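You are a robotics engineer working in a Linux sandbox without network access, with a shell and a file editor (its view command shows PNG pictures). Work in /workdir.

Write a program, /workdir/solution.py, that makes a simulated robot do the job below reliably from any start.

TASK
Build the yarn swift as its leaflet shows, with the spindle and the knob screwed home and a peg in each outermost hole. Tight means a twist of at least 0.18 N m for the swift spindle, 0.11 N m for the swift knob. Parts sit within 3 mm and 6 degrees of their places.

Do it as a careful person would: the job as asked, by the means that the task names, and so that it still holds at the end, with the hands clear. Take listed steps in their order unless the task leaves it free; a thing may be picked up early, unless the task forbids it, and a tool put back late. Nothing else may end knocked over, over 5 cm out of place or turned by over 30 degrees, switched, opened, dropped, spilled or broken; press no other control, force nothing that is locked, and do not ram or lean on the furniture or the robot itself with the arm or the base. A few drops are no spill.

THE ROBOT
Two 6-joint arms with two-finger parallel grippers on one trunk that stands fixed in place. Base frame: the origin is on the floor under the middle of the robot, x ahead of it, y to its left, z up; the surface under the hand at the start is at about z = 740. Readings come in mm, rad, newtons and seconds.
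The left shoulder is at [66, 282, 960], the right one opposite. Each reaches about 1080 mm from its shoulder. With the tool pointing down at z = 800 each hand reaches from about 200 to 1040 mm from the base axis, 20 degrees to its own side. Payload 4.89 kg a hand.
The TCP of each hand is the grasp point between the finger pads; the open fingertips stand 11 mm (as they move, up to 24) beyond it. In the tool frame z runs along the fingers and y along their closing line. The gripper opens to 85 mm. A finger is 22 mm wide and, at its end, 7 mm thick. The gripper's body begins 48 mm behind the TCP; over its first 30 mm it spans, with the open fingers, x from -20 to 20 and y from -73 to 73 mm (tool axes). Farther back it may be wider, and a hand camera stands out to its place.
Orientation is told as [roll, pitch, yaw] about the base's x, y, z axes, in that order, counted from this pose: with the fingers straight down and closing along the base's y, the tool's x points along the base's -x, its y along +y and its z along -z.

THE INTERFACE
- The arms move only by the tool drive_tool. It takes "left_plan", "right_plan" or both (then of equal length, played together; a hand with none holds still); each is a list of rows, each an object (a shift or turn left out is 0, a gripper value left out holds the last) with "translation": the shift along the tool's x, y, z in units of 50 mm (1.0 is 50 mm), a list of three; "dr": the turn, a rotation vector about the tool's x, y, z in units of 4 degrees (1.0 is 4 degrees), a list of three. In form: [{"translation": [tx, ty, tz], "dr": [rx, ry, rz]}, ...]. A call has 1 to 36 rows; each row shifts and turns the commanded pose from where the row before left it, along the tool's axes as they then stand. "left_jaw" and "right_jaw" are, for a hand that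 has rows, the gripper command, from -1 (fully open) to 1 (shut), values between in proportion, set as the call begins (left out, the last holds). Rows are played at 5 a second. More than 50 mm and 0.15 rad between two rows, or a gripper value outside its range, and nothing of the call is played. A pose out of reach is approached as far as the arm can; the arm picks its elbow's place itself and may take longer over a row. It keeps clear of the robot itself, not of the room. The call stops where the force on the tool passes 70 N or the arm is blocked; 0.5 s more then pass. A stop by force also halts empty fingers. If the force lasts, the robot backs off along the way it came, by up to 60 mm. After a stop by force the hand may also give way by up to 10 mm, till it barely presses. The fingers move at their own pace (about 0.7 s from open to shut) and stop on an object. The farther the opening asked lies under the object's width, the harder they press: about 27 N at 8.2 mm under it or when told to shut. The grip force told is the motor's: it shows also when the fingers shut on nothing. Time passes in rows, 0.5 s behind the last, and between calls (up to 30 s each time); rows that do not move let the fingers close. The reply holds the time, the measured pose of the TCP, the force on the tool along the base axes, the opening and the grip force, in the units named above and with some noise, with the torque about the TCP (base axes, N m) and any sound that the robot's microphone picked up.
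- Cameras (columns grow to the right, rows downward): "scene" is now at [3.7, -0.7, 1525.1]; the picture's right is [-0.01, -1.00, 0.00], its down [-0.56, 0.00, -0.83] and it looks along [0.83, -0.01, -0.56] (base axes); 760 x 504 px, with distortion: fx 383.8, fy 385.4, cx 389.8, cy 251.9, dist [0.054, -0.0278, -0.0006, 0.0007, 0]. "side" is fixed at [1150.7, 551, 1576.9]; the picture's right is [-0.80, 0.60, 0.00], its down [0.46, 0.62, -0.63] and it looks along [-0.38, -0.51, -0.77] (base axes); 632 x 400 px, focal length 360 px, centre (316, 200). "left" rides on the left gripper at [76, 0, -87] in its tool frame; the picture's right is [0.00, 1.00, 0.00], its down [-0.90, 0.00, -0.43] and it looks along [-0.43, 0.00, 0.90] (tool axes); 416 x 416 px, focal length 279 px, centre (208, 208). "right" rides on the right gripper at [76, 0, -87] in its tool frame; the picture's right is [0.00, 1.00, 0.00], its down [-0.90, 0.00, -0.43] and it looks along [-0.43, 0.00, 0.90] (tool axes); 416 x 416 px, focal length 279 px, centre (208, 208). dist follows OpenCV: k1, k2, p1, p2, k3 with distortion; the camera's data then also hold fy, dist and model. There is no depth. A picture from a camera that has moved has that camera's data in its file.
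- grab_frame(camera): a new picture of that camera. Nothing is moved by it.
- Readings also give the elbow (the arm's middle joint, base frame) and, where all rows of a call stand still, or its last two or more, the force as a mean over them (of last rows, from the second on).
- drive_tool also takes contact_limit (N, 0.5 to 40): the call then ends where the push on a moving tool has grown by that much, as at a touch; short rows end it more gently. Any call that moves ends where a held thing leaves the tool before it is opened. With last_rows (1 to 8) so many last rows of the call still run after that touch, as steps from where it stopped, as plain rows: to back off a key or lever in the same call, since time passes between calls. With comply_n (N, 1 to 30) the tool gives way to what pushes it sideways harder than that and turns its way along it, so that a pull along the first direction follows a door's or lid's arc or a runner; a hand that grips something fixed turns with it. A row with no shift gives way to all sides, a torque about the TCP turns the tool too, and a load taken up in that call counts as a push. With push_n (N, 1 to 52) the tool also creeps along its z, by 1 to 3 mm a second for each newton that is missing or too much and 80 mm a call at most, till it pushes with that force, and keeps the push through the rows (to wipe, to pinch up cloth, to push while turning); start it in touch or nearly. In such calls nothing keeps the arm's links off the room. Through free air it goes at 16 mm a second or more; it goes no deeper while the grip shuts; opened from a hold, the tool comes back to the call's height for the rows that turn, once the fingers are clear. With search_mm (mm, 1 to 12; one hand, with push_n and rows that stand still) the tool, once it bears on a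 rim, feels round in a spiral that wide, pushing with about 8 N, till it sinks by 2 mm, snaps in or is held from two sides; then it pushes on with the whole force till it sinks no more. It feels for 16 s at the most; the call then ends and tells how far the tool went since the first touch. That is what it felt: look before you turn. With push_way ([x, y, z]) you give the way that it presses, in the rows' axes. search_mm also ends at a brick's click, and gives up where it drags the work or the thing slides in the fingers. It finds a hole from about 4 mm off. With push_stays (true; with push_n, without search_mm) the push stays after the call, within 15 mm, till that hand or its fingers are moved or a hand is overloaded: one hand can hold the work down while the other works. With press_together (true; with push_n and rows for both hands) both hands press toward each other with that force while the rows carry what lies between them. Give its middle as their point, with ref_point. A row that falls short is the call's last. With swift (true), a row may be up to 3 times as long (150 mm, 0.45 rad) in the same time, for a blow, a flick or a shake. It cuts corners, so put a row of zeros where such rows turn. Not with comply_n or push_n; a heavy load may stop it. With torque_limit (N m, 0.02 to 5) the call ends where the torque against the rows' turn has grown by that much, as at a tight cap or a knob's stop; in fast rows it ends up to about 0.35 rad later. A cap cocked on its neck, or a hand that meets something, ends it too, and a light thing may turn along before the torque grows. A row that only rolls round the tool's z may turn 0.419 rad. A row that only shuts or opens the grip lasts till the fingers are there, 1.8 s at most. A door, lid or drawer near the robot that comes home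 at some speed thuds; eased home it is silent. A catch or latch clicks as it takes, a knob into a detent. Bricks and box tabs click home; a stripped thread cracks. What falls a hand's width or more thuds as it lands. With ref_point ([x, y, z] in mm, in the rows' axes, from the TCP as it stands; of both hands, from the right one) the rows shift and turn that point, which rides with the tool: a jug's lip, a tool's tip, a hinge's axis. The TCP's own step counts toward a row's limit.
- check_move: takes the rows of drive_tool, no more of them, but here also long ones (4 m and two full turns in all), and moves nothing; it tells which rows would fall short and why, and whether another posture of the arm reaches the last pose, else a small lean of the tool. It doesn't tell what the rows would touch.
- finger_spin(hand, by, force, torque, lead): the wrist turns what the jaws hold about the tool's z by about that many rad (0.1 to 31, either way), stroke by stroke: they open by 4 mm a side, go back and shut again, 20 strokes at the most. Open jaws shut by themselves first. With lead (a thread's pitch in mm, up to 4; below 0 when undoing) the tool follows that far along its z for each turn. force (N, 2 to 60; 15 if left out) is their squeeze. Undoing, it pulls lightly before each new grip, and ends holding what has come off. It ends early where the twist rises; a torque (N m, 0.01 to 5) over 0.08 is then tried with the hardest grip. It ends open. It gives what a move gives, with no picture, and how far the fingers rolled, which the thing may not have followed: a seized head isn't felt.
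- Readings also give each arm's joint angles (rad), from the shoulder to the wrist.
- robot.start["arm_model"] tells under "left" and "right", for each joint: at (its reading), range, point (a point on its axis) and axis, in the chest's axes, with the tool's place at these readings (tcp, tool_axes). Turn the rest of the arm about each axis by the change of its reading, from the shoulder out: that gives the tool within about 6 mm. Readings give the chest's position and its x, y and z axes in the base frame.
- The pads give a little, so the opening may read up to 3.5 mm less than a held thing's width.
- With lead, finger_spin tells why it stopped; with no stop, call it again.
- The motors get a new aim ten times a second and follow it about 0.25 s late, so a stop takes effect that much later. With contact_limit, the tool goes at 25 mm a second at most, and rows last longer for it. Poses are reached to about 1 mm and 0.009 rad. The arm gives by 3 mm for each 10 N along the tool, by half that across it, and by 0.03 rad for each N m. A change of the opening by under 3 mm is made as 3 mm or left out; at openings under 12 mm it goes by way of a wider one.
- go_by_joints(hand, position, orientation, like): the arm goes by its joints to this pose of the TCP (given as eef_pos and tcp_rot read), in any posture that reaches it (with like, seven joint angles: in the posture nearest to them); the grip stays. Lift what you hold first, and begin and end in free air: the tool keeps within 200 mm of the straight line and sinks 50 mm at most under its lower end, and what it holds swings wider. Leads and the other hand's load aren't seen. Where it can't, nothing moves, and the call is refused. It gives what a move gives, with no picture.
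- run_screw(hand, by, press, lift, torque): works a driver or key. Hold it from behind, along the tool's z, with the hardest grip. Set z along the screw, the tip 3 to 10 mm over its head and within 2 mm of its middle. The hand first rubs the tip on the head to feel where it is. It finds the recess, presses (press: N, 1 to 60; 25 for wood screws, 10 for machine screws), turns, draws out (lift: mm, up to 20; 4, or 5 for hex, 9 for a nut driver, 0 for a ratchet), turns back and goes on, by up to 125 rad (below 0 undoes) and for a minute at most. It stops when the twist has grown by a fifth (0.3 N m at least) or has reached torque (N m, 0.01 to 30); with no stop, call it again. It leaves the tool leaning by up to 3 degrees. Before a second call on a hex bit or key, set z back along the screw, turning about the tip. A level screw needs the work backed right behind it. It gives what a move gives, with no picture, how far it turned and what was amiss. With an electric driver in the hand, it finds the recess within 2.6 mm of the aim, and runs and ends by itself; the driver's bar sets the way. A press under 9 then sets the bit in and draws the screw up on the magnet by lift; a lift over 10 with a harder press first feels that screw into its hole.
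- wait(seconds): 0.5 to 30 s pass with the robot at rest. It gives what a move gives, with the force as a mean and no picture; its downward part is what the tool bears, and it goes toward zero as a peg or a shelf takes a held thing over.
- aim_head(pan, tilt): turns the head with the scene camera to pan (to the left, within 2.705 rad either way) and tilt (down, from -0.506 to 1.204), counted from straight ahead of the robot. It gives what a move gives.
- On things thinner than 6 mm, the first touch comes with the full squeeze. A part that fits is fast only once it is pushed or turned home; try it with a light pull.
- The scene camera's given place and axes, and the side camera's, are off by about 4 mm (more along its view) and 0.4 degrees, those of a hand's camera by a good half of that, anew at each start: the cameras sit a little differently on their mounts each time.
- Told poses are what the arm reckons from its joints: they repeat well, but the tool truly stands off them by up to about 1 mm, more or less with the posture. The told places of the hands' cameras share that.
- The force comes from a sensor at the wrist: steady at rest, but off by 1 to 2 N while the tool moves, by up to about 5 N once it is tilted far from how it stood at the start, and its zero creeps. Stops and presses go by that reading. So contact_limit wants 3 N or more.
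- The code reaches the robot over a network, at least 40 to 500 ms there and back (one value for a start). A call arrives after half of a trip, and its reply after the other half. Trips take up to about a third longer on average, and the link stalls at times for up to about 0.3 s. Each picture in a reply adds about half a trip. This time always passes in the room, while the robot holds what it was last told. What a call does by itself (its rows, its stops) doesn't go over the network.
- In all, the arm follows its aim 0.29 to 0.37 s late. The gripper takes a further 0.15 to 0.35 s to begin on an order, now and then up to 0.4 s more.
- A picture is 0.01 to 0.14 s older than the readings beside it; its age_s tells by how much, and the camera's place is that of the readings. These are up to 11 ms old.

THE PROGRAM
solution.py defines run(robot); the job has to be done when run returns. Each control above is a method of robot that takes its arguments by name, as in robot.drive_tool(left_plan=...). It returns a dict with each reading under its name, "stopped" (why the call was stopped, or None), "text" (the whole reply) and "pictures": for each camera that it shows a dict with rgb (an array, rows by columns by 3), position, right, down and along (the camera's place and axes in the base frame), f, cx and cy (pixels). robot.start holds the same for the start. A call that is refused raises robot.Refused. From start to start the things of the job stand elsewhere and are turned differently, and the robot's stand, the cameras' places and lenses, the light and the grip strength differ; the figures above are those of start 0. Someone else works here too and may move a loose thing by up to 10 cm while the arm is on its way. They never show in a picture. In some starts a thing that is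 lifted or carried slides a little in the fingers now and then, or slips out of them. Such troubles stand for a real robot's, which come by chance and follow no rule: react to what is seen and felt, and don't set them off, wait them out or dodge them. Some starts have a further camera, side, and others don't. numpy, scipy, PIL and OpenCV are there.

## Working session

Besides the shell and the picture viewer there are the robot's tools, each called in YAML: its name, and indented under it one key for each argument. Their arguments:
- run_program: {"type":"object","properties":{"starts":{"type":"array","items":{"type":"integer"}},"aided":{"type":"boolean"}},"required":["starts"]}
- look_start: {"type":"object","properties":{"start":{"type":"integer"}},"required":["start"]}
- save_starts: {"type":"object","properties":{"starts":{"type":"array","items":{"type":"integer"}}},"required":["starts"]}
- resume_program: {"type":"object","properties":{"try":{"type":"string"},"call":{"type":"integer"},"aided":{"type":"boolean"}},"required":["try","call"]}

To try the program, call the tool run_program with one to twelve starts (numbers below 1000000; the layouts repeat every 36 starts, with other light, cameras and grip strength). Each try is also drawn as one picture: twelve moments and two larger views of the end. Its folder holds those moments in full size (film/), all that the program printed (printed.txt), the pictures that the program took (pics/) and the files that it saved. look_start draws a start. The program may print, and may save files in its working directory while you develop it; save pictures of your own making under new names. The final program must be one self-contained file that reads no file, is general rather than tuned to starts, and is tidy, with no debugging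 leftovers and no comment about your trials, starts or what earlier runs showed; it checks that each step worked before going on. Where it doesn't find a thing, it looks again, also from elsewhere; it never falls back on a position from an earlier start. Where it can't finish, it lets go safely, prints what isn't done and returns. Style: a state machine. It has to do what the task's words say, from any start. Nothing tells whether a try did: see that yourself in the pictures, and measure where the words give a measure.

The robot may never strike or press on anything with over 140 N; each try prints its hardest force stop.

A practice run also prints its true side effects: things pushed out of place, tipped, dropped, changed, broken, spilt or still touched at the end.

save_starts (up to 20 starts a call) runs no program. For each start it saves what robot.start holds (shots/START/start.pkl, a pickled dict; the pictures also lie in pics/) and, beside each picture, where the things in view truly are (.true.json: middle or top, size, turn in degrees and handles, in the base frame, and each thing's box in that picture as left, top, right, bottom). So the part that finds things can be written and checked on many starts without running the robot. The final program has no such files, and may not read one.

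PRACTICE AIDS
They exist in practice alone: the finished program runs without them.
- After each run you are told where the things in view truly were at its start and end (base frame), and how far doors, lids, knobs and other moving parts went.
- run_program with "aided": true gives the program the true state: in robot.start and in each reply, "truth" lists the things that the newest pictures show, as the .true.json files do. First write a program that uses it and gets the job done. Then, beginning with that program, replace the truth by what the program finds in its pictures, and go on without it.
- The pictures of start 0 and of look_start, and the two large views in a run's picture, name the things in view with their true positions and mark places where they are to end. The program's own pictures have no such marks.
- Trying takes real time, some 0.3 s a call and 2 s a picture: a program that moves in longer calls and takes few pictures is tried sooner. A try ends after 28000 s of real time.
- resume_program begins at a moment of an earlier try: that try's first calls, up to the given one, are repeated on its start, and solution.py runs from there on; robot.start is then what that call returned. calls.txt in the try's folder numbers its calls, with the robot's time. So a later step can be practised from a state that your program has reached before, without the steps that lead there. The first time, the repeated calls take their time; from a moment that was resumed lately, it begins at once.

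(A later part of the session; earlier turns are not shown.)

View /workdir/view/m.png

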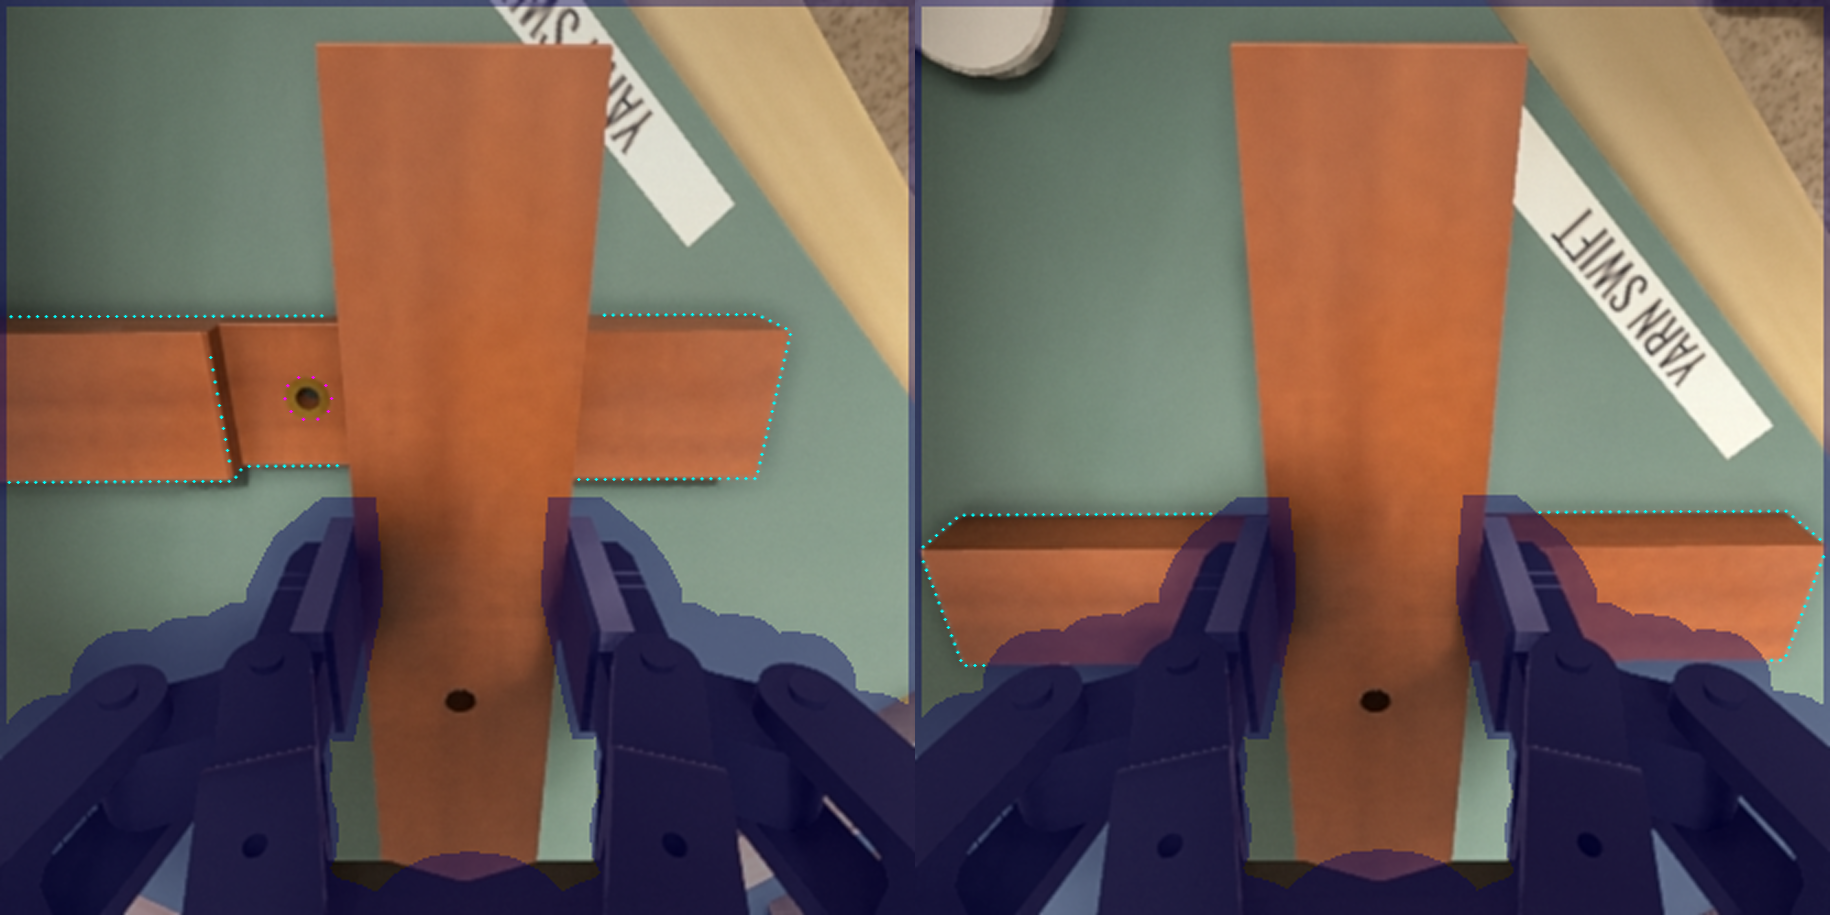

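```bash
cd /workdir && wc -l src/*.py && cat src/a_geometry.py src/b_parts.py src/c_arm.py
```

```text
   156 src/a_geometry.py
   102 src/b_parts.py
   188 src/c_arm.py
   272 src/d_pictures.py
   225 src/e_finding.py
   358 src/f_planning.py
   396 src/g_skills.py
   347 src/h_job.py
  2044 total
"""Builds the yarn swift of the leaflet with two arms.

The program keeps a model of where every part lies, fits that model to the hand
cameras' pictures, and plans each grip against it. A state machine (class Job)
goes through the leaflet's steps and checks each one before it goes on.
Lengths are in mm, angles in rad, poses are 4 x 4 matrices in the base frame.
"""
import itertools
from collections import Counter
from dataclasses import dataclass
from enum import Enum

import cv2
import numpy as np
from scipy.spatial.transform import Rotation

# --------------------------------------------------------------------------
# Geometry
# --------------------------------------------------------------------------

AHEAD, LEFT, UP = np.eye(3)
DEG = np.pi / 180


def first(items):
    return items[0]


def norm(v):
    return np.linalg.norm(v, axis=-1)


def unit(v):
    v = np.asarray(v, float)
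    return v / np.maximum(norm(v), 1e-9)[..., None]


def heading(angle):
    return np.array([np.cos(angle), np.sin(angle), 0.0])


def bearing(v):
    return np.arctan2(v[1], v[0])


def wrap(angle, period=2 * np.pi):
    return (angle + period / 2) % period - period / 2


def angle_between(a, b):
    return np.arccos(np.clip(np.sum(unit(a) * unit(b), -1), -1, 1))


def turn(vector):
    return cv2.Rodrigues(np.asarray(vector, float))[0]


def turn_vector(rotation):
    return Rotation.from_matrix(rotation).as_rotvec()


def swing(a, b):
    """The least turn that takes direction a to direction b."""
    axis = np.cross(a, b)
    if norm(axis) < 1e-9:
        axis = np.cross(a, [0.6, 0.48, 0.64])
    return turn(unit(axis) * angle_between(a, b))


def axes(z, x):
    """The rotation with this z axis, and its x axis as near to x as can be."""
    z = unit(z)
    x = unit(x - z * np.dot(x, z))
    return np.stack([x, np.cross(z, x), z], 1)


def pose(position=(0, 0, 0), rotation=np.eye(3)):
    matrix = np.eye(4)
    matrix[:3, :3], matrix[:3, 3] = rotation, position
    return matrix


FLIP = pose(rotation=turn(AHEAD * np.pi))


def inverse(matrix):
    return pose(-matrix[:3, :3].T @ matrix[:3, 3], matrix[:3, :3].T)


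def moved(matrix, shift):
    result = np.array(matrix, float)
    result[..., :3, 3] += shift
    return result


def backed(tool, distance):
    return moved(tool, -distance * tool[..., :3, 2])


def turned(matrix, rotation, about=None):
    about = matrix[:3, 3] if about is None else about
    return pose(about + rotation @ (matrix[:3, 3] - about), rotation @ matrix[:3, :3])


def carry(matrices, points):
    """Points (k, 3) taken along by one pose or by a stack of poses."""
    return points @ np.swapaxes(matrices[..., :3, :3], -1, -2) + matrices[..., None, :3, 3]


def grid(*values):
    return np.array(list(itertools.product(*values)), float)


def line(a, b, spacing):
    a, b = np.asarray(a, float), np.asarray(b, float)
    return np.linspace(a, b, int(np.ceil(norm(b - a) / spacing)) + 1)


def ring(radius, height, count=24):
    angles = np.arange(count) * 2 * np.pi / count
    return np.stack([radius * np.cos(angles), radius * np.sin(angles), np.full(count, height)], 1)


class Box:
    def __init__(self, low, high):
        self.low, self.high = np.array(low, float), np.array(high, float)
        self.corners = grid(*zip(low, high))

    def distance(self, points):
        excess = np.maximum(self.low - points, points - self.high)
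        return norm(np.maximum(excess, 0)) + np.minimum(excess.max(-1), 0)

    def surface(self):
        edges = [(a, b) for a, b in itertools.combinations(self.corners, 2) if np.sum(a != b) == 1]
        return np.unique(np.vstack([line(a, b, 14) for a, b in edges]), axis=0)


class Round:
    """A convex body turned about z, given as (height, diameter) pairs."""

    def __init__(self, *profile):
        self.profile = np.array(profile, float)
        self.corners = np.vstack([ring(d / 2, z) for z, d in profile])

    def distance(self, points):
        heights, diameters = self.profile.T
        z = points[..., 2]
        radial = norm(points[..., :2]) - np.interp(z, heights, diameters) / 2
        axial = np.maximum(heights[0] - z, z - heights[-1])
        return np.hypot(np.maximum(radial, 0), np.maximum(axial, 0)) + np.minimum(np.maximum(radial, axial), 0)

    def surface(self):
        heights, diameters = self.profile.T
        levels = np.union1d(heights, np.arange(heights[0], heights[-1], 12))
        widths = np.interp(levels, heights, diameters)
        return np.vstack([ring(d / 2, z, 12 if d > 16 else 6) for z, d in zip(levels, widths)])
# --------------------------------------------------------------------------
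# The parts
# --------------------------------------------------------------------------

TABLE_TOP = 740.0
BOARD_SIZE = np.array([360.0, 760.0, 9.0])
BOARD_TOP = TABLE_TOP + BOARD_SIZE[2]
PEG_RADIUS = 155.0
HOLDER_FLOOR = 8.0  # how high the pegs stand in their holder


class Shape:
    """Convex bodies with their colours, and rims as (middle, outward z, diameter; below 0 for no hole).

    A bar lies along x with its notch towards +z; a round part has its upper end towards +z.
    """

    def __init__(self, bodies, rims=(), size=None, band=None):
        self.bodies, self.rims, self.size, self.band = bodies, rims, size, band
        self.is_bar = size is not None
        self.colour = bodies[0][1]
        self.surface = np.vstack([body.surface() for body, _ in bodies])
        self.radius = norm(self.surface).max()
        self.middle = UP * (np.mean(band[:2]) if band else 0)

    def distance(self, points):
        return np.min([body.distance(points) for body, _ in self.bodies], axis=0)

    def marks(self, eye):
        """What an eye sees within the outline: (kind, points, directions along the edge).

        An "inner" edge has to show; at a "blank", where the other face has one, none may.
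        """
        marks = [("inner" if diameter > 0 else "blank", np.add(middle, ring(abs(diameter) / 2, 0, 10)),
                  np.cross(ring(1, 0, 10), UP) * side)
                 for middle, side, diameter in self.rims if side * unit(eye - middle)[2] > 0.5]
        if self.is_bar and abs(unit(eye)[2]) > 0.5:
            _, width, height = self.size
            points = grid((-width / 2 - 0.3, width / 2 + 0.3), np.linspace(-0.35, 0.35, 10) * width,
                          [np.sign(eye[2]) * height / 2])
            marks.append(("inner" if eye[2] > 0 else "blank", points, -np.sign(points[:, :1]) * LEFT))
        return [(kind, *(np.vstack([mark[i] for mark in marks if mark[0] == kind]) for i in (1, 2)))
                for kind in sorted({mark[0] for mark in marks})]


def bar(length, width, height, colour, bore, other_holes=(), insert=None):
    l, w, h, notch = length / 2, width / 2, height / 2, width / 2 + 0.3
    bodies = [Box((-notch, -w, -h), (notch, w, 0)), Box((-l, -w, -h), (-notch, w, h)), Box((notch, -w, -h), (l, w, h))]
    rims = [((0, 0, 0), 1, insert or bore), ((0, 0, -h), -1, bore)]
    rims += [((x, 0, side * h), side, 9.6) for x in other_holes for side in (1, -1)]
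    return Shape([(body, colour) for body in bodies], rims, size=np.array([length, width, height], float))


SWIFT_FOOT = bar(240, 40, 18, "red", 6.4, insert=12.4)
CROSS_FOOT = bar(240, 40, 18, "red", 6.4)
ARM = bar(340, 30, 16, "pale", 8.6, (-PEG_RADIUS, -125, -95, 95, 125, PEG_RADIUS))
# band: the stretch of a round part that is gripped, as (from, to, diameter)
WASHER = Shape([(Round((-4, 34.8), (-3.4, 36), (3.4, 36), (4, 34.8)), "white")],
               [((0, 0, 4), 1, 8.8), ((0, 0, -4), -1, 8.8)], band=(-3.5, 3.5, 36))
KNOB = Shape([(Round((-6.6, 21), (-3.4, 31.7), (7.4, 31.7), (11, 21.2)), "yellow"),
              (Round((-11, 21), (-4, 21)), "yellow")],
             [((0, 0, -11), -1, 8.0), ((0, 0, 11), 1, -8.0)], band=(-3.4, 7.4, 31.5))
SPINDLE = Shape([(Round((-29.4, 24.5), (-26.4, 29.5), (-2, 29.5), (0.3, 26.5)), "red"),
                 (Round((-44, 4.4), (-43, 5.3), (-29, 5.3)), "steel"),
                 (Round((0, 7.7), (43.5, 7.7), (45, 6)), "steel")], band=(-27, -2, 29.5))
PEG = Shape([(Round((-35.5, 13.4), (25.5, 13.4), (33, 10.7)), "brown"),
             (Round((33, 10.7), (42, 15.3), (48, 14.3), (49.5, 8)), "brown"),
             (Round((-49.5, 7.6), (-48.5, 8.8), (-35, 8.8)), "brown")], band=(-33, 24, 13.7))
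HOLDER = Shape([(Box((-125, -24, -11), (125, 24, 11)), "green")], [((-100, 0, 11), 1, 6.6)])
BOARD = Shape([(Box(-BOARD_SIZE / 2, BOARD_SIZE / 2), "green")])
# The room that the leaflet, which leans back behind the board, may take up.
LEAFLET = Shape([(Box((x, -290, 0), (460, 290, top)), "white")
                 for x, top in ((215, 40), (235, 90), (260, 150), (290, 210), (320, 280))])


class Part:
    def __init__(self, name, shape, at=None):
        self.name, self.shape, self.pose = name, shape, at

    @property
    def position(self):
        return self.pose[:3, 3]

    @property
    def axis(self):
        return self.pose[:3, 2]

    def distance(self, points):
        return self.shape.distance((points - self.position) @ self.pose[:3, :3])


def clearance(points, radii, parts, limit=60.0):
    """The least room between spheres (..., k, 3) and the table or these parts, up to limit."""
    radii = np.broadcast_to(radii, points.shape[:-1])
    room = np.minimum(points[..., 2] - TABLE_TOP - radii, limit)
    for part in parts:
        corners = carry(part.pose, part.shape.surface)
        reach = (radii + limit)[..., None]
        near = np.all((points > corners.min(0) - reach) & (points < corners.max(0) + reach), -1)
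        if near.any():
            room[near] = np.minimum(room[near], part.distance(points[near]) - radii[near])
    return room.min(-1)
# --------------------------------------------------------------------------
# The arms: reach, bulk and motion
# --------------------------------------------------------------------------

TOOL_DOWN = np.diag([-1.0, 1.0, -1.0])
CAMERA_MOUNT = pose((76, 0, -87), axes([-0.43, 0, 0.903], LEFT))
UPPER_ARM, FOREARM, WRIST_OFFSET, WRIST_LINK, TOOL_LENGTH = 425.0, 392.0, 134.0, 100.0, 242.0
MAX_STRETCH, MAX_ROLL = 808.0, 168 * DEG
WIDEST = 85.0


class Setback(Exception):
    """Something did not go as planned; part is what may no longer be where it was thought to be."""

    def __init__(self, message, part=None):
        super().__init__(message)
        self.part = part


def fingertip(gap):
    """How far the fingertips stand beyond the TCP."""
    return float(np.interp(gap, [0, 15, 30, 45, 60, 85], [24.6, 24.8, 24.2, 22.4, 19.3, 11.5]))


def gripper_spheres(gap):
    """The gripper with its camera as spheres (x, y, z, radius) in the tool frame."""
    tip, inner = fingertip(gap), gap / 2
    finger = [(x, inner + y, tip - back, 0) for x in (-11, -5.5, 0, 5.5, 11)
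              for y, back in ((0, 0), (0, 9), (0, 18), (0, 27), (0, 37), (7, 0), (8, 7), (13, 14), (14, 22), (14, 30))]
    knuckle, elbow = (inner + 10, tip - 44), (inner + 24, tip - 50)
    joint = (55 + 0.1 * gap, -68 - 0.28 * gap)
    for a, b in ((knuckle, elbow), (elbow, joint), (knuckle, (14, -78)), (joint, (30, -95))):
        finger += [(x, y, z, 8) for y, z in line(a, b, 13) for x in (-10, 10)]
    finger = np.array(finger, float)
    palm = [(x, y, z, 10) for x in (-10, 10) for y, z in ((0, -58), (-14, -60), (14, -60), (-30, -74), (30, -74))]
    body = [(x, y, z, 20) for x, y, z in np.vstack([ring(21, -98, 8), ring(21, -122, 8)])]
    body += [(0, 0, z, 43) for z in (-150, -185, -220)]
    fittings = [(83, 0, -100, 20), (58, 0, -112, 10)] + [(-46, y, z, 16) for y in (-9, 9) for z in (-92, -108)]
    return np.vstack([finger, finger * [1, -1, 1, 1], palm, body, fittings])


class Posture:
    """How an arm stands for each of a stack of tool poses."""

    def __init__(self, side, tools):
        self.tools = tools = np.asarray(tools)
        self.side, self.shoulder = side, np.array([60.0, 420.0 * side, 960.0])
        along = tools[..., :3, 2]
        self.wrist = tools[..., :3, 3] - TOOL_LENGTH * along - self.shoulder
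        pan = (np.arctan2(self.wrist[..., 1], self.wrist[..., 0])
               + side * np.arcsin(np.minimum(WRIST_OFFSET / norm(self.wrist[..., :2]), 1)))
        self.out = np.stack([np.cos(pan), np.sin(pan), 0 * pan], -1)
        self.across = np.cross(UP, self.out)
        self.link = unit(np.cross(along, self.across))
        self.end = self.wrist - WRIST_LINK * self.link + side * WRIST_OFFSET * self.across
        self.stretch = norm(self.end)
        x = tools[..., :3, 0]
        self.roll = np.arctan2(np.sum(np.cross(self.link, x) * along, -1), -np.sum(self.link * x, -1))
        self.reachable = ((self.stretch < MAX_STRETCH) & (self.stretch > 260) & (np.abs(self.roll) < MAX_ROLL)
                          & (np.abs(np.sum(along * self.across, -1)) < 0.88) & (along[..., 2] < -0.3))

    def strain(self):
        """A cost that grows as the tool leans and as the arm nears its limits."""
        lean = angle_between(self.tools[..., :3, 2], -UP)
        cost = lean / (45 * DEG) + 0.5 * (self.roll / MAX_ROLL) ** 4 + (np.maximum(self.stretch - 700, 0) / 110) ** 2
        return np.where(self.reachable, cost, np.inf)

    def spheres(self):
        """The arm's links as spheres: middles (..., k, 3) and radii (k)."""
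        span = np.minimum(self.stretch, UPPER_ARM + FOREARM - 1)[..., None]
        foot = (UPPER_ARM ** 2 + span ** 2 - FOREARM ** 2) / (2 * span)
        way = unit(self.end)
        elbow = foot * way + np.sqrt(np.maximum(UPPER_ARM ** 2 - foot ** 2, 0)) * np.cross(way, self.across)
        inward = -self.side * WRIST_OFFSET * self.across
        chain = [(0.5 * elbow + inward, elbow + inward, 5), (elbow, self.end, 9),
                 (self.end, self.end + 1.15 * inward, 4), (self.end + inward, self.wrist, 3),
                 (self.wrist, self.wrist - 15 * self.tools[..., :3, 2], 2)]
        middles = [a + (b - a) * share for a, b, count in chain for share in np.linspace(0, 1, count)]
        return np.stack(middles, -2) + self.shoulder, np.array([62.0] * 6 + [48.0] * (len(middles) - 6))


def with_roll(side, position, along, roll):
    """The tool pose at this position and direction with the wrist rolled this far."""
    link = Posture(side, pose(position, axes(along, -AHEAD))).link
    return pose(position, axes(along, turn(-unit(along) * roll) @ -link))


def sweep(side, start, end, step=40.0, step_angle=0.12):
    """Tool poses along the straight way from start to end, within the wrist's range."""
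    rolls = Posture(side, [start, end]).roll
    tilt = turn_vector(swing(start[:3, 2], end[:3, 2]))
    count = int(np.ceil(max(norm(end[:3, 3] - start[:3, 3]) / step,
                            (abs(rolls[1] - rolls[0]) + norm(tilt)) / step_angle, 1)))
    shares = np.arange(1, count + 1) / count
    if norm(turn_vector(start[:3, :3].T @ end[:3, :3])) < 0.2 and abs(rolls[1] - rolls[0]) < 2:
        whole = turn_vector(end[:3, :3] @ start[:3, :3].T)
        return [moved(turned(start, turn(whole * s)), s * (end[:3, 3] - start[:3, 3])) for s in shares]
    return [with_roll(side, start[:3, 3] + s * (end[:3, 3] - start[:3, 3]), turn(tilt * s) @ start[:3, 2],
                      rolls[0] + s * (rolls[1] - rolls[0])) for s in shares]


class Hand:
    """One arm: its readings, its commanded pose and what it holds."""

    def __init__(self, robot, name, side):
        self.robot, self.name, self.side = robot, name, side
        self.camera = Camera()
        # The part between the fingers, its pose in the tool frame, and the gap when it was taken.
        self.held, self.grip, self.width = None, None, 0.0
        # Its pose there when it was taken or last slid, and the level axes of the taking in the tool frame.
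        self.taken, self.level = None, None
        self.read(robot.start)
        self.aim = self.tool

    def read(self, reply):
        name = self.name
        rotation = Rotation.from_euler("xyz", reply[name + "_tcp_rot"]).as_matrix() @ TOOL_DOWN
        self.tool = pose(reply[name + "_eef_pos"], rotation)
        self.gap = reply[name + "_finger_gap"]
        if self.held:
            self.held.pose = self.tool @ self.grip

    def spheres(self, tools=None, gap=None):
        """Gripper and links as spheres, at the present pose or at a stack of poses."""
        tools = self.tool if tools is None else np.asarray(tools)
        gripper = gripper_spheres(self.gap if gap is None else gap)
        links, radii = Posture(self.side, tools).spheres()
        return np.concatenate([carry(tools, gripper[:, :3]), links], -2), np.append(gripper[:, 3], radii)

    def follow(self, tools, gap=None, **options):
        """Drives through these tool poses; tells whether the contact_limit or torque_limit ended it."""
        rows, last = [], self.aim
        for tool in tools:
            step = inverse(last) @ tool
            spin = turn_vector(step[:3, :3])
            count = int(np.ceil(max(norm(step[:3, 3]) / 48, norm(spin) / 0.145, 1)))
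            rows += [{"translation": (turn(-spin * i / count) @ step[:3, 3] / count / 50).tolist(),
                      "dr": (spin / count / (4 * DEG)).tolist()} for i in range(count)]
            last = tool
        if gap is not None:
            options[self.name + "_jaw"] = float(np.clip(1 - 2 * gap / WIDEST, -1, 1))
        for start in range(0, len(rows), 36):
            reply = self.robot.drive_tool(**{self.name + "_plan": rows[start:start + 36]}, **options)
            if reply["stopped"]:
                break
        self.read(reply)
        self.track(self.tool if reply["stopped"] or "push_n" in options else last)
        stop = reply["stopped"] or ""
        if self.held and ("left the tool" in stop or self.gap < self.width - 4):
            part, self.held = self.held, None
            raise Setback(f"the {part.name} slipped out of the fingers", part)
        if stop and "asked" not in stop:
            raise Setback(f"the {self.name} arm was stopped: {stop}")
        return bool(stop)

    def track(self, aim):
        """Keeps the commanded pose, which is never told, within the arm's precision of the measured one."""
        offset = np.clip(aim[:3, 3] - self.tool[:3, 3], -0.7, 0.7)
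        twist = np.clip(turn_vector(aim[:3, :3] @ self.tool[:3, :3].T), -0.006, 0.006)
        self.aim = moved(turned(self.tool, turn(twist)), offset)

    def drive(self, *waypoints, step=40.0, **options):
        """Goes straight from waypoint to waypoint, by step mm a row, with a rest at each."""
        tools, last = [], self.aim
        for waypoint in waypoints:
            tools += sweep(self.side, last, waypoint, step, min(0.14, step / 280 + 0.01)) + [waypoint]
            last = waypoint
        return self.follow(tools, **options)

    def set_gap(self, gap):
        self.follow([self.aim], gap=gap)

    def take(self, part, grip):
        self.held, self.grip, self.taken, self.width = part, grip, grip, self.gap
        self.level = axes(self.tool[2, :3], np.cross(LEFT, self.tool[2, :3]))
        part.pose = self.tool @ grip

    def let_go(self, gap):
        self.held = None
        self.set_gap(gap)

    def spin(self, by, lead, torque):
        """Turns what is between the fingers; tells whether the twist reached the torque."""
        self.held = None
        reply = self.robot.finger_spin(hand=self.name, by=by, lead=lead, torque=torque)
        self.read(reply)
        self.track(self.tool)
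        return "torque asked" in (reply["stopped"] or "")
```

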